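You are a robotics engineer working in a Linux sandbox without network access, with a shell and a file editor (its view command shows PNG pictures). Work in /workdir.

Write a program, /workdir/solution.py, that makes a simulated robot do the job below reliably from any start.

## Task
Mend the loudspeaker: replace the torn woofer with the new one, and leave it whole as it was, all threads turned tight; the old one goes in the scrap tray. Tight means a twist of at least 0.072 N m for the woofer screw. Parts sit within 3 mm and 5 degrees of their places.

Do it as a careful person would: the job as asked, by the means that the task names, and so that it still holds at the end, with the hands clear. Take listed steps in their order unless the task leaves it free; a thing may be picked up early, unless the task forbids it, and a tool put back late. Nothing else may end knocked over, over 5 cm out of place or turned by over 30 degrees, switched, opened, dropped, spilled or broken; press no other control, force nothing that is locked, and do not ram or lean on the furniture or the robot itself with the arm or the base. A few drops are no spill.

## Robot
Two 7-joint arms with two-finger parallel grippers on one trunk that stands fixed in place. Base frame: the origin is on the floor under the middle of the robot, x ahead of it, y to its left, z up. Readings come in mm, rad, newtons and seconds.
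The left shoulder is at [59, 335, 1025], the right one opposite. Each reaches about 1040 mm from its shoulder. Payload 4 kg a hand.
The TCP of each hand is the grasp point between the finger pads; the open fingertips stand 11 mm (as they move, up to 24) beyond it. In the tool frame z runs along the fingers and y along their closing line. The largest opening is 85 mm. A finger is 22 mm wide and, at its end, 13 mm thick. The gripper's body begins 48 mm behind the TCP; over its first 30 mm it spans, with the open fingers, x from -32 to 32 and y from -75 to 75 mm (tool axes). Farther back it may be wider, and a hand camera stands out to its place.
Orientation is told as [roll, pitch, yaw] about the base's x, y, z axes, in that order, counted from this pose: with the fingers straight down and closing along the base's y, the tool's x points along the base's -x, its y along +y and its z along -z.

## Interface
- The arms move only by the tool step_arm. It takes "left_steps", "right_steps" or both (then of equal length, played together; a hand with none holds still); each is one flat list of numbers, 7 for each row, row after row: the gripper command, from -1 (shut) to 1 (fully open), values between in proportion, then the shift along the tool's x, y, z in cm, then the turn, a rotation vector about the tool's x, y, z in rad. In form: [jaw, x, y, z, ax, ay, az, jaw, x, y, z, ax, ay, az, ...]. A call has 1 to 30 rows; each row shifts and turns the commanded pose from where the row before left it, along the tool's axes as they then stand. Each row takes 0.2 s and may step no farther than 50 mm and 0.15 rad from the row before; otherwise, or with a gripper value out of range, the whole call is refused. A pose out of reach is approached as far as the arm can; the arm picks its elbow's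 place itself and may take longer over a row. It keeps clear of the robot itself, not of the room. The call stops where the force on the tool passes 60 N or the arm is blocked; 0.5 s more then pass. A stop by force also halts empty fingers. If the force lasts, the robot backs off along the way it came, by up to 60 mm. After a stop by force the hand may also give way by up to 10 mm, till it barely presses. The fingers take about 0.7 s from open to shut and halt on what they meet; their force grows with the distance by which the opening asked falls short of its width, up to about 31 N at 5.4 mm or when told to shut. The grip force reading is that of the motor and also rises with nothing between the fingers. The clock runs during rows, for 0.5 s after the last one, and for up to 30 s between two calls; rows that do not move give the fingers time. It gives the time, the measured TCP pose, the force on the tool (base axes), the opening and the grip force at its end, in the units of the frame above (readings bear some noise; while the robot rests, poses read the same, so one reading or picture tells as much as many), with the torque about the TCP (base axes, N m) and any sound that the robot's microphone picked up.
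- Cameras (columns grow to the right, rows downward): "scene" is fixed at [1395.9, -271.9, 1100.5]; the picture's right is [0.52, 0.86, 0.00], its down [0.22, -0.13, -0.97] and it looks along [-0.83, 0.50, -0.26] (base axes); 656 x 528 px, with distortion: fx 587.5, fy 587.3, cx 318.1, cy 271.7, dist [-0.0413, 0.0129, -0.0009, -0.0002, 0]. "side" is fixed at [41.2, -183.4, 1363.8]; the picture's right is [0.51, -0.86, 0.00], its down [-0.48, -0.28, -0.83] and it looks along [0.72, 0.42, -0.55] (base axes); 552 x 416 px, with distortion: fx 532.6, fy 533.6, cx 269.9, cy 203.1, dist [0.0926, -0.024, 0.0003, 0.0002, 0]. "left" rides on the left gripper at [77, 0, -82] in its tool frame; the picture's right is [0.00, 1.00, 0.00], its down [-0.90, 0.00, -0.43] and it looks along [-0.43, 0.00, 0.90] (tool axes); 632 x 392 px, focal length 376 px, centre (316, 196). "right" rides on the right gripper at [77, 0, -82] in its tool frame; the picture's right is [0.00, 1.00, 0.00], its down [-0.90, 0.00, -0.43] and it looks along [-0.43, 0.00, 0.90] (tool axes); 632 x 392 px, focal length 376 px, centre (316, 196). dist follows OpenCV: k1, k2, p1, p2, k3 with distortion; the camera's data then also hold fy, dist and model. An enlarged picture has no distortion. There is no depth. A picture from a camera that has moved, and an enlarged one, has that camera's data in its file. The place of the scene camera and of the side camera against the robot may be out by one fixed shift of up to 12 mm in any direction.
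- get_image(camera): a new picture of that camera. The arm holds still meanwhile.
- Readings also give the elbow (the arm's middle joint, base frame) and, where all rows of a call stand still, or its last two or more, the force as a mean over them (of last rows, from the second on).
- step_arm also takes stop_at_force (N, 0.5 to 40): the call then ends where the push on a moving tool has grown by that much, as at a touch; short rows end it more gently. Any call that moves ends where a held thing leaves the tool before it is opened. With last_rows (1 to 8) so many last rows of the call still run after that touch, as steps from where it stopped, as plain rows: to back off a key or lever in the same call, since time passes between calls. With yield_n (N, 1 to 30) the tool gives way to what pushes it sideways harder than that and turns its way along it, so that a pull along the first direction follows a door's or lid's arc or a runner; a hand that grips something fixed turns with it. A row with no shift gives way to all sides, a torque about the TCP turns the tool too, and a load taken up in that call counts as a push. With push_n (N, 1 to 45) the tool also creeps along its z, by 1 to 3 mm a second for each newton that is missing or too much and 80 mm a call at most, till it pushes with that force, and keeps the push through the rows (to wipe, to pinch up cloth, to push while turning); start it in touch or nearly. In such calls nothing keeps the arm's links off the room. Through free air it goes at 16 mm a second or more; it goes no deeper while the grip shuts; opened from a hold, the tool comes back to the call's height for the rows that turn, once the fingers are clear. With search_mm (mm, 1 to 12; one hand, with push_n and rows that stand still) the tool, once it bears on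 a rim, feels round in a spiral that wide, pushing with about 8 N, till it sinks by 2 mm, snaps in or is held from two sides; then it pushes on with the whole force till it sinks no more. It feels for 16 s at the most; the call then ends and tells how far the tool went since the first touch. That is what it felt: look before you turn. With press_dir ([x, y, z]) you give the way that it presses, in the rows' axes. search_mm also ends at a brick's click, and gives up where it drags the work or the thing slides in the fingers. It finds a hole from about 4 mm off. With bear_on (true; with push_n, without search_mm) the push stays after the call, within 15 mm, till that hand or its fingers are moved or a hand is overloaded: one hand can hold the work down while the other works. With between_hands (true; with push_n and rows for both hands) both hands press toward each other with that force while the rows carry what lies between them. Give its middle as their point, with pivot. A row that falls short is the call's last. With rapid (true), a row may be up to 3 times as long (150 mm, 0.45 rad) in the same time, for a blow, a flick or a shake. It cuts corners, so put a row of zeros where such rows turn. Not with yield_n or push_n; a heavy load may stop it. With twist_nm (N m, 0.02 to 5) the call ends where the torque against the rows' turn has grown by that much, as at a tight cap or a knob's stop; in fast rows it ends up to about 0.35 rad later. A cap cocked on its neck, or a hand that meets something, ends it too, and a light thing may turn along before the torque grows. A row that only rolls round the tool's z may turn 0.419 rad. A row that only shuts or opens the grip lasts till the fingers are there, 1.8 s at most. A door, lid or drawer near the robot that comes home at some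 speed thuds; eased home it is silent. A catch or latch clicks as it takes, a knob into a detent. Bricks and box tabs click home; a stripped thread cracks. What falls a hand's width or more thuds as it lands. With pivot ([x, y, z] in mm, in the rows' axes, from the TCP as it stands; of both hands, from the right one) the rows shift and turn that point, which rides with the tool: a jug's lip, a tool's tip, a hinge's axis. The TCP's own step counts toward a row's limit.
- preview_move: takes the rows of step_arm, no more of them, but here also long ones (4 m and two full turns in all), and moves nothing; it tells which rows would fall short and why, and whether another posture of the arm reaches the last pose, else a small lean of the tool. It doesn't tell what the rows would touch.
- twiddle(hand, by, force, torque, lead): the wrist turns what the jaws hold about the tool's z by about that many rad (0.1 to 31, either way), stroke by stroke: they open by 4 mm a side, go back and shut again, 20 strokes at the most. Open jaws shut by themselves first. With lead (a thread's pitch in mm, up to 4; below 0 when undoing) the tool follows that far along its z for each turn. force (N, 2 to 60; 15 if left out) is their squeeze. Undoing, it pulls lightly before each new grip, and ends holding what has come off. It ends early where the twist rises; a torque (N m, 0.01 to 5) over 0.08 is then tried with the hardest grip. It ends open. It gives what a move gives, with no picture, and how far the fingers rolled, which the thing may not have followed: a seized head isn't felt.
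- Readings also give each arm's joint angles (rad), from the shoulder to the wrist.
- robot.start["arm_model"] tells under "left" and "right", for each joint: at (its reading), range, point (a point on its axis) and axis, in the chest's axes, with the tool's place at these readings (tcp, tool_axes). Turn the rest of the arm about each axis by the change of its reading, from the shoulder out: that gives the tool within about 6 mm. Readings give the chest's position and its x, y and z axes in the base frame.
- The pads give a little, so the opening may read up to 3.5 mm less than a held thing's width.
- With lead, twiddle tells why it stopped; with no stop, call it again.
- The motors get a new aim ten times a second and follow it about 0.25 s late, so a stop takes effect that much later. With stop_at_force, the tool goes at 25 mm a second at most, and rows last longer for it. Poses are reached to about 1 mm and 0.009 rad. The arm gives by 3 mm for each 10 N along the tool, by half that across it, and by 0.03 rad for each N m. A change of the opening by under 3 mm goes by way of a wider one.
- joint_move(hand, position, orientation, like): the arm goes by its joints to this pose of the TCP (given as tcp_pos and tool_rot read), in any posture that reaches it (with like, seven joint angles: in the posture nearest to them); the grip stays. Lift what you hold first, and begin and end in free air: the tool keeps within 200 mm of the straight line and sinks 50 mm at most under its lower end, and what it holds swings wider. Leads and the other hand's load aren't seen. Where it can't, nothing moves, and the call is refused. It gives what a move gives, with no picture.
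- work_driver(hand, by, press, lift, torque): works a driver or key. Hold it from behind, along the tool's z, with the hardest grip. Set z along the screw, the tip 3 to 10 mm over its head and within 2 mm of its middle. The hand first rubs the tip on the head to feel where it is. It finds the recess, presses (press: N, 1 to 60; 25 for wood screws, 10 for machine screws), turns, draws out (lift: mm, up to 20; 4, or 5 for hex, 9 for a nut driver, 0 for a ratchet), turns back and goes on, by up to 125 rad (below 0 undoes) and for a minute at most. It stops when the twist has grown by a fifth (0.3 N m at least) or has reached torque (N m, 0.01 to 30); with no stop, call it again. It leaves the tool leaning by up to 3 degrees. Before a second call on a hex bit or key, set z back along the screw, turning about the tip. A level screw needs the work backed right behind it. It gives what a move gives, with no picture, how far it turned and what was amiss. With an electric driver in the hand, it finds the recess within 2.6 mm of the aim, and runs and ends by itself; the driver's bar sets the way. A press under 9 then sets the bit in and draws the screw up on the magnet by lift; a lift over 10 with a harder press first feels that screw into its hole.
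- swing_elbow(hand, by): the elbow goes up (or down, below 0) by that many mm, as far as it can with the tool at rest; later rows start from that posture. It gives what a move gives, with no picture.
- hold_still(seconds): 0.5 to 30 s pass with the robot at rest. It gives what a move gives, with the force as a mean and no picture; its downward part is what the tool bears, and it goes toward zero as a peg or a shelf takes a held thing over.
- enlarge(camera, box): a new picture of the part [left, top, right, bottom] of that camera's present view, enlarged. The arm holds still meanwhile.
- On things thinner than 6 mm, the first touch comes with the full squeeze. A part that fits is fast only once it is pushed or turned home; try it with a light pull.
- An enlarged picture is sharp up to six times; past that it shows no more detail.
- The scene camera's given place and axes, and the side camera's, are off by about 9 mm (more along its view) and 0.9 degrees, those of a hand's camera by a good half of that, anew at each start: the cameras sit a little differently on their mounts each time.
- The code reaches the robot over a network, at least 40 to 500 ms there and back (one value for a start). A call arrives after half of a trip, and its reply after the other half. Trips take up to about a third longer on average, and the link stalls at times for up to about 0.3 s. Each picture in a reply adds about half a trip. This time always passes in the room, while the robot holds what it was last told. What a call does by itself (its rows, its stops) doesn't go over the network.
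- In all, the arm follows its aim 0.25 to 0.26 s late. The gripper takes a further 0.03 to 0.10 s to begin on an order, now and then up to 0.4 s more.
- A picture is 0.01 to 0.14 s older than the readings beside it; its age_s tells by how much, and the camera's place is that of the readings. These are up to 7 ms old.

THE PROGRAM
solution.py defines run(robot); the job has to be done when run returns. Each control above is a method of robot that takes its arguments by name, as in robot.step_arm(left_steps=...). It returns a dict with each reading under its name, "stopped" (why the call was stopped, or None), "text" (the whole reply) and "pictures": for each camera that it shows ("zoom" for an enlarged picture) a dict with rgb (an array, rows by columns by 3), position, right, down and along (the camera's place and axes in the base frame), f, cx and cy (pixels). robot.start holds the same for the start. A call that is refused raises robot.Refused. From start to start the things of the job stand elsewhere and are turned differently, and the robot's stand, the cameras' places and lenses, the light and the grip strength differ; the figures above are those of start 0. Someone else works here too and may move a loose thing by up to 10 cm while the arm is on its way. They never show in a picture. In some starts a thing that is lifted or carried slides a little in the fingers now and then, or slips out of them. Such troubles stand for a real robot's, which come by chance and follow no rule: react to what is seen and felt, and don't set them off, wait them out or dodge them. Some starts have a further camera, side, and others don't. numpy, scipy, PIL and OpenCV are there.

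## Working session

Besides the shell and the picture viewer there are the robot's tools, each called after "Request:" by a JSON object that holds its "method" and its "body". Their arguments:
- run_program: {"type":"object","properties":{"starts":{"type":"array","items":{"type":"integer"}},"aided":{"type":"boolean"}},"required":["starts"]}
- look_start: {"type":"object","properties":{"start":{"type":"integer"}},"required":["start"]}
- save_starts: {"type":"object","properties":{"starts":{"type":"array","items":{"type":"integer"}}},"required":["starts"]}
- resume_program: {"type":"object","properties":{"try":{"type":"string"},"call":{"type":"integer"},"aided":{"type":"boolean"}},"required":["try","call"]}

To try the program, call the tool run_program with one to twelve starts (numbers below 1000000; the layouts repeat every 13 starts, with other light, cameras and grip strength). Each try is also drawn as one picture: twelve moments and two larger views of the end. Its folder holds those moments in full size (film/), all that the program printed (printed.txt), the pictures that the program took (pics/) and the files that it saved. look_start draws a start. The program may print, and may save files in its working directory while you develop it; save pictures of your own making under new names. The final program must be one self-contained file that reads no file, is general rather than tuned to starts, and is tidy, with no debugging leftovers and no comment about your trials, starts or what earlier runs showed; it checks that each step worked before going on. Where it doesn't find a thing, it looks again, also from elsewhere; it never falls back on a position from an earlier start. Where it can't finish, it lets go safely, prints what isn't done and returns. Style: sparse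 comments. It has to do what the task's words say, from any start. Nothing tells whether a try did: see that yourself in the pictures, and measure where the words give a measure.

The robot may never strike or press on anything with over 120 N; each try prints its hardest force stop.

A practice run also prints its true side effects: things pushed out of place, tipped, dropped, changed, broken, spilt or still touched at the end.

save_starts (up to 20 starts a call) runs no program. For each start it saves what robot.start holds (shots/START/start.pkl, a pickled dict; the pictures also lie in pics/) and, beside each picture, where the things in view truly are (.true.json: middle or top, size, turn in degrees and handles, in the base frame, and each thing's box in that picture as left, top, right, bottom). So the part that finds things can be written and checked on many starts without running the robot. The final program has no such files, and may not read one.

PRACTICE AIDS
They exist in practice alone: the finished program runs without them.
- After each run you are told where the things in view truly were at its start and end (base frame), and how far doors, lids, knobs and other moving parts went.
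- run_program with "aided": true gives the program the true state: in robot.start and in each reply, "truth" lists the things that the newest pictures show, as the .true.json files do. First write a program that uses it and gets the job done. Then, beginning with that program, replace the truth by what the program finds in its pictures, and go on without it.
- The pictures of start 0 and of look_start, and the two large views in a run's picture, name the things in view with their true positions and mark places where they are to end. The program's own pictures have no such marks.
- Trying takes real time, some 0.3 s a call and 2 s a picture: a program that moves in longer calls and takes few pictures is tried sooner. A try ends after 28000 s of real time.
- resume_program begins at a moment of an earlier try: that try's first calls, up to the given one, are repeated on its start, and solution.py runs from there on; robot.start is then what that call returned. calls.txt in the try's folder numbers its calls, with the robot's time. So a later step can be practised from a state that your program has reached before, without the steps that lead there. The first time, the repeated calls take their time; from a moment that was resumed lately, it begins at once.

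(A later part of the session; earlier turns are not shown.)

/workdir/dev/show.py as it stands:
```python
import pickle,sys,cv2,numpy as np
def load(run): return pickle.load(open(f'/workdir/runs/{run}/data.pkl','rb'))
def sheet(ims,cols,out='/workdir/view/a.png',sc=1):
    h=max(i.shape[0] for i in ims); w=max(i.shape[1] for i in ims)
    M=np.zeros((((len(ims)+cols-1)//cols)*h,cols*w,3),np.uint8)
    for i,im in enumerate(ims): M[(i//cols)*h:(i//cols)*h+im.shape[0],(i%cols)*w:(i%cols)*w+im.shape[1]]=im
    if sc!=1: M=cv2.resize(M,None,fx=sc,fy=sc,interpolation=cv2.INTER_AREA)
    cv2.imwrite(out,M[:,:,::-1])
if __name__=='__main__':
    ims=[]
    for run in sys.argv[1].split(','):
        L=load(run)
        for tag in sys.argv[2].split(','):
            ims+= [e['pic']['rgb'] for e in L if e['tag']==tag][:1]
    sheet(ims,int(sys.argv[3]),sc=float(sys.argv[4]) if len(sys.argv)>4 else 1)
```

```bash
cd /workdir && cat src_driver/d_job.py
```

```text
class Job:
    LOOKOUTS = [(0, 0), (0, -150), (-110, -40), (130, -20), (0, 130), (130, -170), (-110, -190)]
    CALIBRATION = [(15, 0, 0, 280, 316, 90), (15, 15, 0, 175, 316, 120), (15, -20, 0, 200, 500, 70),
                   (60, 0, 20, 280, 110, 90), (100, 15, 0, 190, 130, 100), (100, -20, 0, 280, 316, 230),
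                   (150, 0, -20, 270, 530, 110), (190, 10, 0, 165, 316, 60), (190, -20, 0, 260, 200, 170)]
    HEAD_IN_HAND = np.array([4.5, 0.0, 17.5])

    def __init__(self, robot):
        self.robot = robot
        self.hand, self.helper = Arm(robot, 'left', -0.9), Arm(robot, 'right', -2.0)
        self.mount, self.table = np.zeros(9), 740.0
        self.holding = self.cabinet = self.dock = self.tip = self.driver_axes = None
        self.green_side = 1
        self.leftmost = self.hand.aim[0][1] + 70

    # Looking

    def picture(self):
        return View(self.robot.get_image(camera='left')['pictures']['left'], self.mount)

    def enlarged(self, point, reach):
        position, R = self.hand.pose()
        v = (CAMERA_AXES.T @ (R.T @ (point - position) - CAMERA_AT) - self.mount[:3]) @ rot(self.mount[3:6])
        half = np.clip(reach * 376 / v[2], 33, 196)
        column, row = np.clip([316, 196] + 376 * v[:2] / v[2], half, [632 - half, 392 - half])
        box = [int(column - half), int(row - half), int(column + half), int(row + half)]
        return View(self.robot.enlarge(camera='left', box=box)['pictures']['zoom'], self.mount)

    @staticmethod
    def viewpoint(point, R, distance, column=316, row=120):
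        """The hand's pose from which point shows at that pixel."""
        ray = CAMERA_AXES @ [(column - 316) / 376, (row - 196) / 376, 1]
        return point - R @ (CAMERA_AT + distance * ray / np.linalg.norm(ray)), R

    def travel(self, pose, point=FINGERTIPS, clear=255, slack=15):
        """Go to a pose with point at least that high above the table on the way."""
        z = self.table + clear
        position, R = pose
        over = position + max(0.0, z - (position + R @ point)[2]) * UP
        self.hand.go(self.hand.above(point, z), (over, R), pose, slack=slack)

    def overhead(self, point, lean=15, turn=0.0):
        """An attitude with the camera on the far side, from where it looks nearly straight down."""
        toward = radial(point) + turn
        return attitude(toward + np.pi, lean * DEG, toward)

    def scan(self, name, near, height, find):
        """Look from one place after another round near, till find gives the thing's place."""
        for dx, dy in self.LOOKOUTS:
            middle = np.array([near[0] + dx, min(near[1] + dy, self.leftmost), self.table + height])
            far = apart(middle, SHOULDER)
            if far > 730 and height < CABINET_HEIGHT:
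                pose = self.viewpoint(middle, self.overhead(middle, 28), 350)
            else:
                R = attitude(radial(middle) + 0.5, max(-15, (far - 520) / 10) * DEG)
                pose = self.viewpoint(middle, R, 480 - 0.75 * height, row=150)
            self.travel(pose, slack=200)
            place = find(self.picture(), middle)
            if place:
                return place
        raise Trouble(f'{name} is nowhere to be seen')

    def scan_for(self, name, near, height, outline, yaws, grain, enough):
        def find(view, middle):
            place = view.search(outline, middle, 330 - 0.6 * height, yaws, grain)
            return place if place.support > enough else None

        return self.scan(name, near, height, find)

    def spot(self, view, outline, place, enough, yaws, grain=2.0):
        """The place in view of a thing last seen at place, which may have been moved since; else None."""
        found = view.settle(outline, place, (4, 1.5, 1))
        if found.support < enough:
            found = view.search(outline, place.origin, 130, yaws, grain)
        return found if found.support >= enough else None

    def find_cabinet(self, outline=CABINET, overhead=False):
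        yaws = np.arange(0, 360, 6) * DEG
        for attempt in range(4):
            if self.cabinet is None or attempt > 1 and not self.holding:
                self.cabinet = self.scan_for('the loudspeaker', (620, 70), CABINET_HEIGHT, outline, yaws, 3, 0.4)
            middle = self.cabinet.at(0, 40)
            if self.holding == 'driver':
                R = self.upright(radial(middle) + 0.4 + 0.1 * attempt)
                position, R = self.viewpoint(middle, R, 340, 505, 100)
                position[2] = max(position[2], middle[2] + 45 - (R @ self.tip)[2])
                self.travel((position, R), self.tip, CABINET_HEIGHT + 45, slack=60)
            else:
                R = self.overhead(middle) if overhead else attitude(radial(middle) + 0.5, 14 * DEG)
                self.travel(self.viewpoint(middle, R, 250 + 40 * attempt), clear=CABINET_HEIGHT + 70, slack=60)
            view = self.picture()
            found = self.spot(view, outline, self.cabinet, 0.4, yaws)
            if found:
                moved, self.cabinet = apart(found.origin, self.cabinet.origin), found
                if moved < 25:
                    return view
        raise Trouble('the loudspeaker cannot be made out')

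    def cabinet_stayed(self, view):
        found = view.settle(BOX, self.cabinet, (4, 1.5, 1))
        return found.support > 0.07 and apart(found.origin, self.cabinet.origin) < 3

    def find_driver(self):
        """The driver stands in its block and shows a white cross on its red top."""
        def find(view, middle):
            rgb, points = view.from_above(middle, 260, 1.0)
            red = np.nan_to_num(rgb[..., 0] - 1.7 * rgb[..., 1] - 10) > 0
            ring = np.float32([[9 < np.hypot(x, y) < 13 for x in range(-13, 14)] for y in range(-13, 14)])
            pale = np.nan_to_num(rgb[..., 1])
            score = cv2.blur(pale, (5, 5)) - cv2.filter2D(pale, -1, ring / ring.sum())
            score *= cv2.filter2D(np.float32(red), -1, ring / ring.sum()) > 0.9
            if score.max() < 30:
                return None
            best = points.reshape(-1, 3)[score.argmax()]
            place = self.enlarged(best, 35).search(CROSS, best, 8, np.arange(0, 90, 15) * DEG, 0.5)
            return place if place.support > 0.7 else None

        place = self.scan('the electric driver', (370, 190), BLOCK_HEIGHT - HOLE_DEPTH + DRIVER_LENGTH, find)
        self.dock = Place(level(place.origin, self.table + BLOCK_HEIGHT), wrap(place.yaw, np.pi / 2))
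        return place.origin

    def calibrate(self):
        """Find the camera's true seat and the table's height from several views of the cross on the driver."""
        for _ in range(3):
            self.mount = np.zeros(9)
            cross, sights, offsets = self.find_driver(), [], []
            for yaw, tilt, roll, distance, column, row in self.CALIBRATION:
                R = Rotation.from_euler('xyz', [roll, -tilt, yaw], degrees=True).as_matrix() @ FLIP
                self.hand.go(self.viewpoint(cross, R, distance, column, row), slack=60)
                view = self.enlarged(cross, 35)
                offsets.append(self.hand.pose()[0] - view.tcp)
                place = view.search(CROSS, cross, 25, np.arange(0, 90, 15) * DEG, 0.5)
                if place.support > 0.7:
                    sights.append((view, (view.pixel(place.origin) - view.centre) / view.f))

            def misses(n):
                seen = [((n[6:] - v.eye) @ v.axes - n[:3]) @ rot(n[3:6]) for v, _ in sights]
                errors = [p[:2] - slope * p[2] for p, (_, slope) in zip(seen, sights)]
                return np.concatenate(errors + [n[:3] / 40, n[3:6] / 0.08])

            result = least_squares(misses, [0, 0, 0, 0, 0, 0, *cross], x_scale='jac')
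            if len(sights) >= 8 and abs(result.fun[:-6]).max() < 0.7:
                self.mount = np.append(result.x[:6], np.median(offsets, 0))
                cross = result.x[6:] + self.mount[6:]
                self.table = cross[2] - DRIVER_LENGTH + HOLE_DEPTH - BLOCK_HEIGHT
                self.dock = Place(level(cross, self.table + BLOCK_HEIGHT), self.dock.yaw)
                return
        raise Trouble("the hand's camera could not be calibrated")

    # Moving

    def get_ready(self):
        self.helper.go((self.helper.aim[0] + [0, -30, 30], None), (np.array([300, -430, 1150]), attitude(-0.6)))
        self.hand.go(self.hand.above(np.zeros(3), 1130))
        self.hand.reading = self.robot.joint_move(hand='left', position=[430.0, 130.0, 1150.0],
                                                  orientation=[0.0, 0.0, 0.3], like=[0.5, 0.3, 0, 1.3, 0, 1.5, 2.3])
        self.hand.aim = self.hand.pose()

    def feed(self, point, goal, R, start, slack, offsets, force, within):
        """Lower a held thing's point to goal, trying a little aside wherever it stops short."""
        hand, height = self.hand, start
        for offset in offsets:
            hand.put(point, goal + offset + height * UP, R, within)
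            hand.feel(-(height + 1) * UP, force, 1.2)
            short = hand.at(point)[2] - goal[2]
            if short < slack:
                return True
            height = short + 2
            hand.rise(2.5)
        return False

    # The driver

    def upright(self, yaw):
        """The hand's attitude at that yaw that holds the driver straight up."""
        return rot((yaw + np.pi) * UP) @ self.driver_axes.T

    def measure_driver(self, view):
        tip, R = view.in_room(self.tip, self.driver_axes)
        grip = tip + DRIVER_GRIP * R[:, 2]
        for slide, tilt in sorted(((s, t) for s in (0, -8, 8, -16, 16) for t in (0, -7, 7, -14, 14, -22, 22)),
                                  key=lambda guess: np.hypot(*guess)):
            Q = R @ rot(tilt * DEG * Y)
            origin, Q, support = view.settle_free(DRIVER, grip + (slide - DRIVER_GRIP) * Q[:, 2], Q, (4, 1.5, 0.7), 0.02)
            if support > 0.7:
                self.tip, self.driver_axes = view.in_hand(origin, Q)
                return
        raise Slipped('the driver is not in the hand as it should be')

    def station(self, yaw):
        """A free place in front of the robot where both hands can meet."""
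        R = self.upright(yaw)
        return np.array([340, 0, self.table + 140]) - R @ self.tip, R

    def take_driver(self):
        hand = self.hand
        for attempt in range(4):
            if attempt > 1:
                self.find_driver()
            R = attitude(self.dock.yaw + np.pi, 24 * DEG)
            tip = self.dock.at(z=-HOLE_DEPTH)
            hand.set_jaw(70)
            self.travel((tip + (DRIVER_GRIP + 40) * UP, R))
            view = self.picture()
            tip, axes, support = view.settle_free(DRIVER, tip, self.dock.R, (6, 2, 0.7), 0.02)
            if support < 0.7:
                continue
            grip, yaw = tip + DRIVER_GRIP * axes[:, 2], np.arctan2(axes[1, 0], axes[0, 0])
            self.dock = Place(level(tip + HOLE_DEPTH * axes[:, 2], self.dock.origin[2]), yaw)
            R = attitude(yaw + np.pi, 24 * DEG)
            hand.go((grip + 36 * UP, R))
            if hand.feel(-34 * UP, 5, 5):
                continue
            hand.put(np.zeros(3), grip, R, 0.7, 3)
            if not 38 < hand.grip(0, 5) < 47:
                hand.grip(70)
                continue
            self.holding = 'driver'
            position, R = hand.pose()
            self.tip, self.driver_axes = R.T @ (tip - position), R.T @ axes
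            hand.rise(HOLE_DEPTH + 30, 12)
            self.measure_driver(self.picture())
            hand.go(self.hand.above(self.tip, self.table + 140), self.station(np.pi / 2))
            return
        raise Trouble('the driver could not be taken')

    def stow_driver(self):
        hand = self.hand
        self.travel(self.station(np.pi / 2), self.tip, 175)
        for attempt in range(3):
            R = self.upright(self.dock.yaw + np.pi)
            position, R = self.viewpoint(self.dock.origin, R, 320 + 30 * attempt, 150, 50)
            position[2] = max(position[2], self.table + 110 - (R @ self.tip)[2])
            hand.go(hand.above(self.tip, self.table + 110), (position, R))
            self.measure_driver(self.picture())
            hole = self.enlarged(self.dock.origin, 40).search(BLOCK_HOLE, self.dock.origin, 10 + 20 * attempt, [0], 0.5)
            if hole.support < 0.6:
                continue
            R = self.upright(self.dock.yaw + np.pi)
            hand.go((hole.at(z=35) - R @ self.tip, R))
            if self.feed(self.tip, hole.at(z=-20), R, 23, 2, around(1.2, 9), 3, 0.6):
                hand.feel((22 - HOLE_DEPTH + 3) * UP, 4, 4)
                hand.feel(-6 * UP, 3, 1.5)
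                hand.grip(68)
                self.holding = None
                self.dock = Place(hole.origin, self.dock.yaw)
                hand.rise(60)
                return
        raise Trouble('the driver could not be put back')

    def green_shows(self):
        view = self.picture()
        self.measure_driver(view)
        tip, R = view.in_room(self.tip, self.driver_axes)
        for side in (1, -1):
            spots = np.array([[[0, side * y, BAR_HEIGHT + z] for y in range(24, 33)] for z in range(-6, 7, 2)])
            red, green, blue = np.nan_to_num(view.sample(view.pixel(tip + spots @ R.T))).transpose(2, 0, 1)
            if np.mean(green > 1.3 * np.maximum(red, blue) + 5) > 0.2:
                self.green_side = side
                return True
        return False

    def set_way(self, inward):
        """The driver turns screws in while the green end of its bar is pushed in."""
        hand, helper, push = self.hand, self.helper, heading(110 * DEG)
        for attempt in range(4):
            if self.green_shows() != inward:
                return
            side = self.green_side * (1 if inward or attempt % 2 else -1)
            self.travel(self.station((20 if side > 0 else 200) * DEG), self.tip, 140)
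            self.measure_driver(self.picture())
            position, R = hand.pose()
            bar = position + R @ (self.tip + (BAR_HEIGHT - 5) * self.driver_axes[:, 2])
            R, rest = attitude(-70 * DEG, 80 * DEG, 110 * DEG), helper.aim
            outside = bar - 130 * push - R @ FINGERTIPS, R
            helper.set_jaw(0)
            helper.go(outside)
            helper.put(FINGERTIPS, bar - 42 * push, R, 1.0, 2)
            helper.feel((17 + attempt) * push, 7, 1.5)
            helper.go(outside, rest)
        raise Trouble("the driver's bar could not be set")

    def seat_bit(self, corner, lowest, highest):
        """Set the bit into the screw whose head stands between those heights."""
        hand = self.hand
        for _ in range(3):
            self.measure_driver(self.find_cabinet())
            if np.linalg.norm(self.tip) > DRIVER_GRIP + 8:
                self.stow_driver()
                self.take_driver()
                self.measure_driver(self.find_cabinet())
            head, yaw = self.cabinet.at(*corner, highest), radial(self.cabinet.at(*corner)) + 0.6
            R = self.upright(yaw)
            self.travel((head + 12 * UP - R @ self.tip, R), self.tip, CABINET_HEIGHT + 40)
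            for offset in around(1.0, 3):
                view = self.picture()
                self.measure_driver(view)
                if not self.cabinet_stayed(view):
                    break
                hand.put(self.tip, head + offset + 4 * UP, self.upright(yaw), 0.8, 3)
                hand.press(3, rest=7)
                if self.bit_sits(corner, lowest, highest):
                    return
                hand.go(hand.above(self.tip, head[2] + 12), step=10)
        raise Trouble('the bit did not go into a screw')

    def bit_sits(self, corner, lowest, highest, within=2.6):
        tip = self.cabinet.local(self.hand.at(self.tip))
        return apart(tip, corner) < within and lowest - 4.8 < tip[2] < highest - 1.2

    def draw_bit(self, unwind=0.0):
        position, R = self.hand.aim
        self.hand.go((position, rot(unwind * UP) @ R), (position, None), (position + 30 * UP, None), step=7.5)

    def undo(self, corner):
        hand = self.hand
        for attempt in range(3):
            self.seat_bit(corner, TIGHT_HEAD, LOOSE_HEAD if attempt else TIGHT_HEAD)
            for rows in (20, 6, 6, 6):
                before = hand.at(self.tip)[2]
                hand.press(13, rest=rows)
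                if hand.at(self.tip)[2] - before < 0.4:
                    break
            undone = self.bit_sits(corner, LOOSE_HEAD, LOOSE_HEAD + 2)
            self.draw_bit()
            if undone:
                return
        raise Trouble('a screw did not come undone')

    def tighten(self, corner):
        """Run the screw down till the twist rises, then prove the twist once more: by hand, else by the motor."""
        hand = self.hand
        for attempt in range(4):
            self.seat_bit(corner, TIGHT_HEAD if attempt else LOOSE_HEAD, LOOSE_HEAD)
            if self.bit_sits(corner, LOOSE_HEAD, LOOSE_HEAD):
                hand.press(12, rest=8)
            hand.twist(self.tip, -0.147, 0.005, 10, PROOF_TWIST)
            tight = self.bit_sits(corner, TIGHT_HEAD, TIGHT_HEAD, 4.5) and (
                hand.twist(self.tip, -0.29, 0.03, 4, PROOF_TWIST) or hand.twist(self.tip, -0.058, 0.004, 10, PROOF_TWIST))
            self.draw_bit(0.05)
            if tight:
                return
        raise Trouble('a screw did not come tight')

    # The screws

    def screw_attitude(self, head):
        """Beside the tweeter on the near side, the camera is swung away from the tool block."""
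        x, y, _ = self.cabinet.local(head)
        return attitude(radial(head) + (1.2 if x < 0 and y > 60 else 0.5), 17 * DEG)

    def see_head(self, head, reach=6):
        """The top of an upright screw, if one shows within reach of that place."""
        view = self.enlarged(head, 14 + reach)
        rgb, points = view.from_above(head, reach + 4, 0.15)
        grey = cv2.GaussianBlur(np.nan_to_num(rgb.mean(2)), (0, 0), 1.5)
        radius = 0.15 * np.hypot(*np.mgrid[-24:25, -24:25])
        rim = cv2.erode(grey, np.uint8(abs(radius - 3.25) < 0.15))
        recess = cv2.filter2D(grey, -1, (radius < 2.3) / np.sum(radius < 2.3))
        score = (rim - recess) / (rim + recess + 20) * (np.linalg.norm(points - head, axis=2) < reach)
        found = view.settle(SCREW_HEAD, Place(points.reshape(-1, 3)[score.argmax()], 0), (0.3, 0.2))
        return found.origin if score.max() + 0.3 * found.support > 0.24 else None

    def pick_screw(self, spot):
        """Take the upright screw whose top is near that spot of the cabinet; gives its tip in the hand's axes."""
        hand = self.hand
        for attempt in range(6):
            hand.set_jaw(24)
            self.find_cabinet()
            head = self.cabinet.at(*spot)
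            R = self.screw_attitude(head)
            self.travel((head + 14 * UP - R @ self.HEAD_IN_HAND, R), clear=CABINET_HEIGHT + 45)
            head = self.see_head(head, min(6 + 3 * attempt, 15))
            if head is None:
                continue
            hand.put(self.HEAD_IN_HAND, head + 10 * UP, R, 1.5, 2)
            if hand.feel(-8 * UP, 3, 3):
                continue
            hand.put(self.HEAD_IN_HAND, head, R, 0.7)
            if 7.5 < hand.grip(0) < 10.5:
                self.holding = 'screw'
                position, R = hand.pose()
                tip = R.T @ (head - SCREW_LENGTH * UP - position) * [1, 0, 1]
                caught = hand.feel(12 * UP, 6, 3)
                if caught:
                    hand.play(hand.turned(tip, 0.9, 0.08))
                    caught = hand.feel(12 * UP, 6, 3)
                if not caught:
                    hand.go(hand.above(tip, self.cabinet.origin[2] + 22), step=15)
                    return tip
            self.release_screw()
        raise Trouble('a screw could not be picked up')

    def carry_screw(self, tip, goal):
        """Bring the screw's tip over goal; gives the tip as it sits in the hand there."""
        hand, R = self.hand, self.screw_attitude(goal)
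        self.travel((level(goal, self.cabinet.origin[2] + 8) - R @ tip, R), tip, CABINET_HEIGHT + 22)
        expected = hand.at(tip) + SCREW_LENGTH * UP
        head = self.see_head(expected)
        self.cabinet_stayed(self.picture())
        if head is None or hand.read('width') < 3:
            raise Slipped('the screw is not in the hand as it should be')
        return tip

    def release_screw(self):
        self.hand.grip(24)
        self.holding = None
        self.hand.rise(14, 7)

    def park_screw(self, corner):
        """Stand the undone screw on the cabinet, beside the tweeter; gives the spot of its top."""
        hand = self.hand
        tip = self.pick_screw((*corner, LOOSE_HEAD))
        spot = self.cabinet.at(*PARKING[corner])
        tip = self.carry_screw(tip, spot)
        hand.put(tip, spot + 2 * UP, self.screw_attitude(spot), 1.5, 2)
        hand.feel(-4 * UP, 1.5, 0.7)
        self.release_screw()
        head = self.see_head(spot + SCREW_LENGTH * UP)
        if head is None:
            raise Slipped('the screw did not stay upright')
        return self.cabinet.local(head)

    def insert_screw(self, spot, corner):
        for _ in range(3):
            tip = self.pick_screw(spot)
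            goal = self.cabinet.at(*corner, LOOSE_HEAD - SCREW_LENGTH)
            tip = self.carry_screw(tip, goal)
            if not self.feed(tip, goal, self.screw_attitude(goal), 9, 1.5, around(0.8, 13), 1.5, 0.4):
                raise Trouble('a screw did not go into its hole')
            self.release_screw()
            head = self.see_head(goal + SCREW_LENGTH * UP)
            if head is not None and apart(head, goal) < 1.8:
                return
            spot = (*corner, LOOSE_HEAD + 3)
        raise Trouble('a screw does not sit in its hole')

    # The woofers

    def lift_woofer(self, outline, place, yaws, attitude_for):
        """Take a woofer by its plug; gives its middle and axes in the hand's axes."""
        hand = self.hand
        for attempt in range(5):
            R = attitude_for(place)
            hand.set_jaw(34)
            self.travel((place.at(z=36 + 60 * (attempt % 2)) - R @ FINGERTIPS, R))
            found = self.spot(self.picture(), outline, place, 0.45, yaws)
            if not found:
                if attempt:
                    place = self.scan_for('the woofer', place.origin, place.origin[2] - self.table, outline, yaws, 2, 0.7)
                continue
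            moved, place = apart(found.origin, place.origin), found
            if moved > 6:
                continue
            R = attitude_for(place)
            hand.go((place.at(z=24) - R @ FINGERTIPS, R), step=15)
            if hand.feel(-20 * UP, 4, 4):
                continue
            hand.put(FINGERTIPS, place.at(z=2), R, 0.6, 3)
            if not 16 < hand.grip(0) < 23:
                hand.grip(34)
                continue
            self.holding = 'woofer'
            position, R = hand.pose()
            held = R.T @ (place.origin - position), R.T @ place.R
            if hand.feel(12 * UP, 14, 3):
                raise Trouble('the woofer does not come free')
            hand.rise(50, 10)
            return held
        raise Trouble('the woofer could not be taken')

    def measure_woofer(self, view, held):
        origin, R, support = view.settle_free(WOOFER, *view.in_room(*held), (5, 1.5, 0.7), 0.05)
        if support < 0.4:
            raise Slipped('the woofer is not in the hand as it should be')
        return view.in_hand(origin, R)

    def carry(self, point, target, R):
        z = self.table + CABINET_HEIGHT + SCREW_LENGTH + WOOFER_HEIGHT + 18
        self.hand.go(self.hand.above(point, z), (level(target, z) - R @ point, R), step=25)

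    def release_woofer(self):
        self.hand.grip(34)
        self.holding = None
        self.hand.rise(45)

    def scrap_old_woofer(self):
        hand, yaws = self.hand, np.arange(0, 90, 6) * DEG
        tray = self.scan_for('the scrap tray', self.cabinet.origin + [190, -20, 0], TRAY_HEIGHT, TRAY, yaws, 3, 0.45)
        self.find_cabinet(overhead=True)
        old = Place(self.cabinet.at(z=FLANGE), self.cabinet.yaw)
        held = self.lift_woofer(CONE, old, [old.yaw], lambda place: self.overhead(place.origin, 28))
        for _ in range(3):
            goal = level(tray.origin - 18 * heading(radial(tray.origin)), self.table + TRAY_FLOOR + WOOFER_HEIGHT)
            R = self.overhead(goal, 28)
            self.carry(held[0], goal, R)
            hand.go((goal + 70 * UP - R @ held[0], R), step=25)
            found = self.spot(self.picture(), TRAY, tray, 0.25, yaws, 3)
            if found and apart(found.origin, tray.origin) < 15:
                break
            tray = found or tray
        else:
            raise Trouble('the scrap tray cannot be made out')
        hand.feel(-62 * UP, 4, 5)
        hand.feel(-14 * UP, 3, 2)
        self.release_woofer()
        if self.picture().search(CONE, goal, 40, [0], 1.0).support < 0.35:
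            raise Trouble('the torn woofer is not seen in the tray')

    def fit_new_woofer(self):
        hand, yaws = self.hand, np.arange(0, 90, 6) * DEG
        self.find_cabinet(OPEN_CABINET, overhead=True)
        new = self.scan_for('the new woofer', self.cabinet.origin - [220, 50, 0], WOOFER_HEIGHT, WOOFER, yaws, 2, 0.7)
        toward = radial(self.cabinet.origin)

        def attitude_for(place):
            turn = wrap(self.cabinet.yaw - place.yaw, np.pi / 2)
            return attitude(toward - turn + np.pi, 15 * DEG, toward - turn)

        held = self.lift_woofer(WOOFER, new, yaws, attitude_for)
        nominal = attitude(toward + np.pi, 15 * DEG, toward)

        def square(held):
            axis = nominal @ held[1][:, 0]
            yaw = np.arctan2(axis[1], axis[0])
            return rot((yaw + wrap(self.cabinet.yaw - yaw, np.pi / 2)) * UP) @ held[1].T

        for _ in range(4):
            self.carry(held[0], self.cabinet.origin, square(held))
            view = self.picture()
            held = self.measure_woofer(view, held)
            found = self.spot(view, BOX, self.cabinet, 0.25, self.cabinet.yaw + np.arange(-30, 31, 5) * DEG)
            if not found or apart(found.origin, self.cabinet.origin) > 2:
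                self.cabinet = found or self.cabinet
                continue
            goal, R = self.cabinet.at(z=FLANGE), square(held)
            hand.put(held[0], goal + (WOOFER_HEIGHT + 5) * UP, R, 1.0, 2)
            if hand.feel((6 - WOOFER_HEIGHT) * UP, 3, 4):
                continue
            if self.feed(held[0], goal, R, 5, 1.2, around(0.8, 5), 3, 0.4):
                break
        else:
            raise Trouble('the new woofer did not go into its seat')
        self.release_woofer()
        view = self.find_cabinet(overhead=True)
        cone = view.settle(CONE, Place(self.cabinet.at(z=FLANGE), 0))
        if cone.support < 0.6 or apart(cone.origin, self.cabinet.origin) > 2:
            raise Trouble('the new woofer does not sit in its place')

    def mend(self):
        self.get_ready()
        self.calibrate()
        self.find_cabinet()
        self.take_driver()
        was_inward = not self.green_shows()
        self.set_way(inward=False)
        for corner in CORNERS:
            self.undo(corner)
        self.stow_driver()
        parked = [self.park_screw(corner) for corner in PARKING]
        self.scrap_old_woofer()
        self.fit_new_woofer()
        for corner in reversed(PARKING):
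            self.insert_screw(parked.pop(), corner)
        self.take_driver()
        self.set_way(inward=True)
        for corner in CORNERS:
            self.tighten(corner)
        self.travel(self.station(np.pi / 2), self.tip, 175)
        self.set_way(was_inward)
        self.stow_driver()
        self.find_cabinet()
        self.hand.rise(60)


def run(robot):
    job = Job(robot)
    try:
        job.mend()
        print('done')
    except (Trouble, robot.Refused) as trouble:
        print('not done:', trouble)
```

```bash
cd /workdir && cat dev/shim.py dev/v.py dev/lg.sh dev/slides.py dev/sub.py; ls runs | tail -20; df -h /workdir | tail -1; nproc
```

```text
# ---------------------------------------------------------------- debug shim
import sys, pickle, time, traceback
np.set_printoptions(suppress=True, precision=2, linewidth=220)
_T = {}; _S = []; _N = [0, 0.0]; _JOB = []
def say(*a):
    with open('log.txt', 'a') as f: f.write(' '.join(str(v) for v in a) + '\n')
def _stack():
    f = sys._getframe(1); names = []
    while f:
        n = f.f_code.co_name
        if hasattr(Job, n) and not n.startswith('_') and n not in ('mend', 'picture', 'enlarged', 'travel'): names.append(n)
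        f = f.f_back
    return '/'.join(names[::-1])
def _learn(rep):
    sc = [t for t in rep.get('truth') or [] if t['name'] == 'woofer screw']
    if 'truth' in rep: _S[:] = sc
    for t in rep.get('truth') or []:
        o = _T.get(t['name']); j = _JOB[0] if _JOB else None
        if o and 'centre' in t and t['name'] in ('spare loudspeaker', 'tool block', 'scrap tray', 'cross screwdriver', 'leaflet', 'screw stand', 'new woofer', 'torn woofer', 'electric cross screwdriver') and 'centre' in o:
            d = np.array(t['centre']) - o['centre']; held = j and j.holding and j.holding in t['name'] and t['name'] != 'cross screwdriver'
            if (np.linalg.norm(d) > 1.5 or abs(t['tilt'] - o['tilt']) > 2) and not held and 'woofer' + 'x' not in t['name']: say('#MOVED', t['name'], t['centre'], d, t['yaw'], 'tilt', t['tilt'], 'since', o['n'])
        _T[t['name']] = dict(t, n=_N[0])
class Spy:
    def __init__(s, robot): s.r = robot; s.start = robot.start; s.Refused = robot.Refused; s.last = robot.start; _learn(robot.start)
    def __getattr__(s, name):
        def call(**kw):
            rep = getattr(s.r, name)(**kw); _N[0] += 1; _learn(rep); tag = _stack()
            if 'left_tcp_pos' in rep:
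                s.last = rep; _N[1] = rep['clock']; side = 'right' if 'right_steps' in kw else kw.get('hand', 'left')
                m = [l[:150] for l in rep['text'].split('\n') if l and not l.startswith(('left_', 'right_', 'chest', 'clock', 'truth')) and 'allow a turn' not in l]
                m = ['TOUCH' if 'changed by as much' in l else 'TWIST ' + l[:18] if 'torque grew' in l else l for l in m]
                o = {k: v for k, v in kw.items() if not k.endswith('_steps') and k != 'press_dir'}
                say(' ', _N[0], '%.0f' % rep['clock'], tag, side[0], len(kw.get(side + '_steps', [])) // 7, o or '', np.array(rep[side + '_tcp_pos']), 'F', np.array(rep[side + '_force']), 'Tz', rep[side + '_torque'][2], 'w', rep[side + '_width'], 'j %.2f %.2f' % tuple(rep[side + '_joint angles'][3::3]), '!! ' + str(m) if m else '')
            else:
                j = _JOB[0]; pic = list(rep['pictures'].values())[0]; pic = dict(pic, rgb=cv2.imencode('.png', pic['rgb'])[1])
                with open('data.pkl', 'ab') as f:
                    pickle.dump(dict(n=_N[0], tag=tag, kind=name, pic=pic, truth=rep.get('truth'), mount=j.mount, table=j.table, cabinet=j.cabinet and (j.cabinet.origin, j.cabinet.yaw), read={k: v for k, v in s.last.items() if k.startswith(('left_', 'right_'))}), f)
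                say(' ', _N[0], name, tag)
            return rep
        return call
def _wrap(cls, name, after):
    inner = getattr(cls, name)
    def outer(s, *a, **k):
        r = inner(s, *a, **k)
        try: after(s, r, *a, **k)
        except Exception as e: say('shim', name, repr(e))
        return r
    setattr(cls, name, outer)
def _name(o): return next((k for k, v in globals().items() if v is o), '?')
def _cab(j, r, *a, **k):
    t = _T['spare loudspeaker']; c = Place(level(t['centre'], 870), t['yaw'] * DEG).at(0, -40)
    say('# cabinet', j.cabinet.origin, '%.2f' % (j.cabinet.yaw / DEG), 'sup %.2f' % j.cabinet.support, 'err', j.cabinet.origin - c, t['yaw'], 'screws', [((j.cabinet.R.T @ (s['centre'] - j.cabinet.origin)).round(1).tolist(), s['tilt']) for s in _S])
def _drv(j, r, view):
    t = _T.get('electric cross screwdriver shaft'); tip = view.in_room(j.tip, j.driver_axes)[0]
    say('# driver', j.tip, j.driver_axes[:, 2], 'err', tip - t['pivot'] if t and t['n'] == _N[0] else None)
def _wfr(j, r, view, held):
    o, R = view.in_room(*r)
    t = min((_T[n] for n in ('new woofer', 'torn woofer') if n in _T), key=lambda t: np.linalg.norm(t['centre'] - o))
    say('# woofer', r[0], 'moved', r[0] - held[0], 'tilt', R[:2, 2] / DEG, 'err', o - t['centre'] - 18 * UP, t['tilt'], 'yaw %.1f' % (np.arctan2(R[1, 0], R[0, 0]) / DEG), t['yaw'])
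def _press(a, r, *x, **k):
    j = _JOB[0]; tip = a.at(j.tip); c = j.cabinet; q = c.R.T @ (tip - c.origin); q[:2] -= 39 * np.sign(q[:2]); say('#    tip', q)
def _put(a, r, point, target, *x, **k): say('#    put miss', a.at(point) - target)
_wrap(Job, 'find_cabinet', _cab); _wrap(Job, 'measure_woofer', _wfr); _wrap(Arm, 'put', _put)
_wrap(Job, 'calibrate', lambda j, r: say('# mount', j.mount * [1, 1, 1, 1e3, 1e3, 1e3, 1, 1, 1], 'table %.2f' % j.table))
_wrap(Job, 'feed', lambda j, r, point, goal, *a: say('# feed', r, j.hand.at(point) - goal))
_wrap(View, 'search', lambda v, r, o, *a: say('# search', _name(o), r.origin, '%.1f' % (r.yaw / DEG), 'sup %.2f' % r.support))
_wrap(View, 'settle', lambda v, r, o, *a: say('#    settle', _name(o), r.origin, '%.1f' % (r.yaw / DEG), 'sup %.2f' % r.support) if sys._getframe(2).f_code.co_name != 'search' else None)
_wrap(View, 'settle_free', lambda v, r, o, *a: say('#    free', _name(o), r[0], 'sup %.2f' % r[2]))
def _head(j, r, head, *a):
    t = min(_S, key=lambda t: np.linalg.norm(t['centre'] - head)) if _S else None
    say('# head', None if r is None else (r - head)[:2], 'true', t and (t['centre'] - head + 8 * UP, t['tilt'], t['yaw']))
_wrap(Job, 'see_head', _head)
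_wrap(Job, '__init__', lambda j, r, *a: _JOB.insert(0, j))
_run = run
_print = print
def print(*a): say('PRINT', *a); _print(*a)
def run(robot):
    try: _run(Spy(robot))
    except Exception: say(traceback.format_exc()); raise
import sys,pickle,glob,time; sys.path.insert(0,'/workdir/dev')
from show import load,sheet
for f in sorted(glob.glob('/workdir/src/[a-c]_*.py')): exec(open(f).read())
np.set_printoptions(suppress=True,precision=2,linewidth=200)
R16=['016_start%d'%i for i in (13,14,15,16,17,18,19,20,21,22,24)]
def tr(e,name):
    for t in e['truth'] or []:
        if t['name']==name: return t
def toolpose(e,side='left'):
    r=e['read']; return np.array(r[side+'_tcp_pos']),Rotation.from_euler('xyz',r[side+'_tool_rot']).as_matrix()@FLIP
def tags(L,*t): return [e for e in L if e['tag'] in t]
def flat(v,place,reach,grain):
    s=np.arange(-round(reach/grain),round(reach/grain)+1)*grain
    P=place.origin+s[None,:,None]*place.R[:,0]+s[::-1,None,None]*place.R[:,1]
    return np.uint8(np.nan_to_num(v.sample(v.pixel(P))))
def draw(v,outline,origin,R,col=(0,255,0),im=None,k=1):
    if im is None: im=cv2.resize(np.array(v.picture['rgb']),None,fx=k,fy=k,interpolation=cv2.INTER_CUBIC)
    for p in v.pixel(origin+outline[:,:3]@R.T):
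        q=(p+0.5)*k-0.5
        if abs(q).max()<5000: cv2.circle(im,(int(round(q[0]*8)),int(round(q[1]*8))),6,col,-1,cv2.LINE_AA,3)
    return im
MT=pickle.load(open('/workdir/dev/mounts.pkl','rb'))
def vw(run,e): return View(e['pic'],e['mount'] if 'mount' in e else np.r_[MT[run][:6],0,0,0] if run in MT else np.zeros(9))
def tplace(e,name,z):
    t=tr(e,name); return Place(level(t.get('centre',t.get('top')),z),t['yaw']*DEG)
def grid(im,reach,grain,step):
    im=im.copy(); n=round(reach/grain)
    for s in np.arange(-(reach//step)*step,reach+1e-6,step):
        k=int(round(s/grain))+n
        im[k,::6]=(0,255,0); im[::6,k]=(0,255,0)
    return im
def dpose(e):
    s=tr(e,'electric cross screwdriver shaft'); d=tr(e,'electric cross screwdriver')
    if not s or not d: return None
    tip=np.array(s['pivot']); z=np.array(d['centre'])-tip; z/=np.linalg.norm(z); x=heading(d['yaw']*DEG); x-=z*(x@z); x/=np.linalg.norm(x)
    return tip,np.array([x,np.cross(z,x),z]).T
def moved(o,d): o=o.copy(); o[:,:3]+=d; return o

def load(run):
    out=[]
    with open(f'/workdir/runs/{run}/data.pkl','rb') as f:
        while True:
            try: e=pickle.load(f)
            except EOFError: break
            if isinstance(e,list): return e
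            e['pic']['rgb']=cv2.imdecode(e['pic']['rgb'],1); out.append(e)
    return out
#!/bin/bash
# lg.sh run from to : compact log between call numbers
awk -v a=$2 -v b=$3 '/^  [0-9]+ /{n=$1} n>=a && n<=b' /workdir/runs/$1/log.txt | sed -E 's/  +/ /g; s/\[ /[/g; s/ \]/]/g; s/stop_at_force/saf/; s/\x27//g; s/ screws \[\(/ S (/' | cut -c1-${4:-190}
import sys,re,glob,numpy as np
for d in sorted(sum((glob.glob(f'/workdir/runs/{a}*') for a in sys.argv[1:]),[])):
    last=None; out=[]; n=tag=None
    for l in open(d+'/log.txt'):
        m=re.match(r'  (\d+) (\S+) (\S*)',l)
        if m: n,tag=m[1],m[3]
        if l.startswith('# dock'): pass
        if l.startswith('# driver'):
            v=np.array(re.search(r'\[(.*?)\]',l)[1].split(),float)
            if tag=='take_driver': out.append(f'| take {v.round(1)}')
            elif np.linalg.norm(v-last)>1.8: out.append(f'{n}:{tag.split("/")[0]} {(v-last).round(1)}')
            last=v
        if l.startswith('# woofer'):
            v=np.array(re.search(r'moved \[(.*?)\]',l)[1].split(),float)
            if np.linalg.norm(v)>1.3: out.append(f'W{n} {v.round(1)} '+re.search(r'tilt \[.*?\]',l)[0])
        if l.startswith('# head') and 'carry' in tag:
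            m=re.match(r'# head \[(.*?)\]',l)
            if not m or np.linalg.norm(np.array(m[1].split(),float))>0.7: out.append(f'S{n} '+re.sub(r'array| +',' ',l[7:-1]))
        if l.startswith('#MOVED'):
            v=np.array(re.findall(r'\[(.*?)\]',l)[1].split(),float)
            if np.linalg.norm(v)>8 and not ('woofer' in l and abs(v[2])>5): out.append(f'M{n}:{tag} '+l[7:].split('[')[0]+str(v))
        if 'leant' in l or 'thud' in l or 'crack' in l or 'left the tool' in l: out.append(f'!!{n} '+l.split('!!')[1][:70])
    print(d.split('/')[-1],re.sub(' +',' ','  '.join(out)))
def sub(f,a,b):
    f='/workdir/src/'+f+'.py'; s=open(f).read(); assert s.count(a)==1,(a,s.count(a)); open(f,'w').write(s.replace(a,b))
028_start71
028_start75
028_start76
029_start0
029_start67
029_start68
029_start71
029_start75
029_start76
030_start0
030_start67
030_start68
030_start71
030_start75
030_start76
031_start0
031_start33
031_start58
032_start0
032_start33
/dev/vda        252G  5.2G   76G   7% /
2
```

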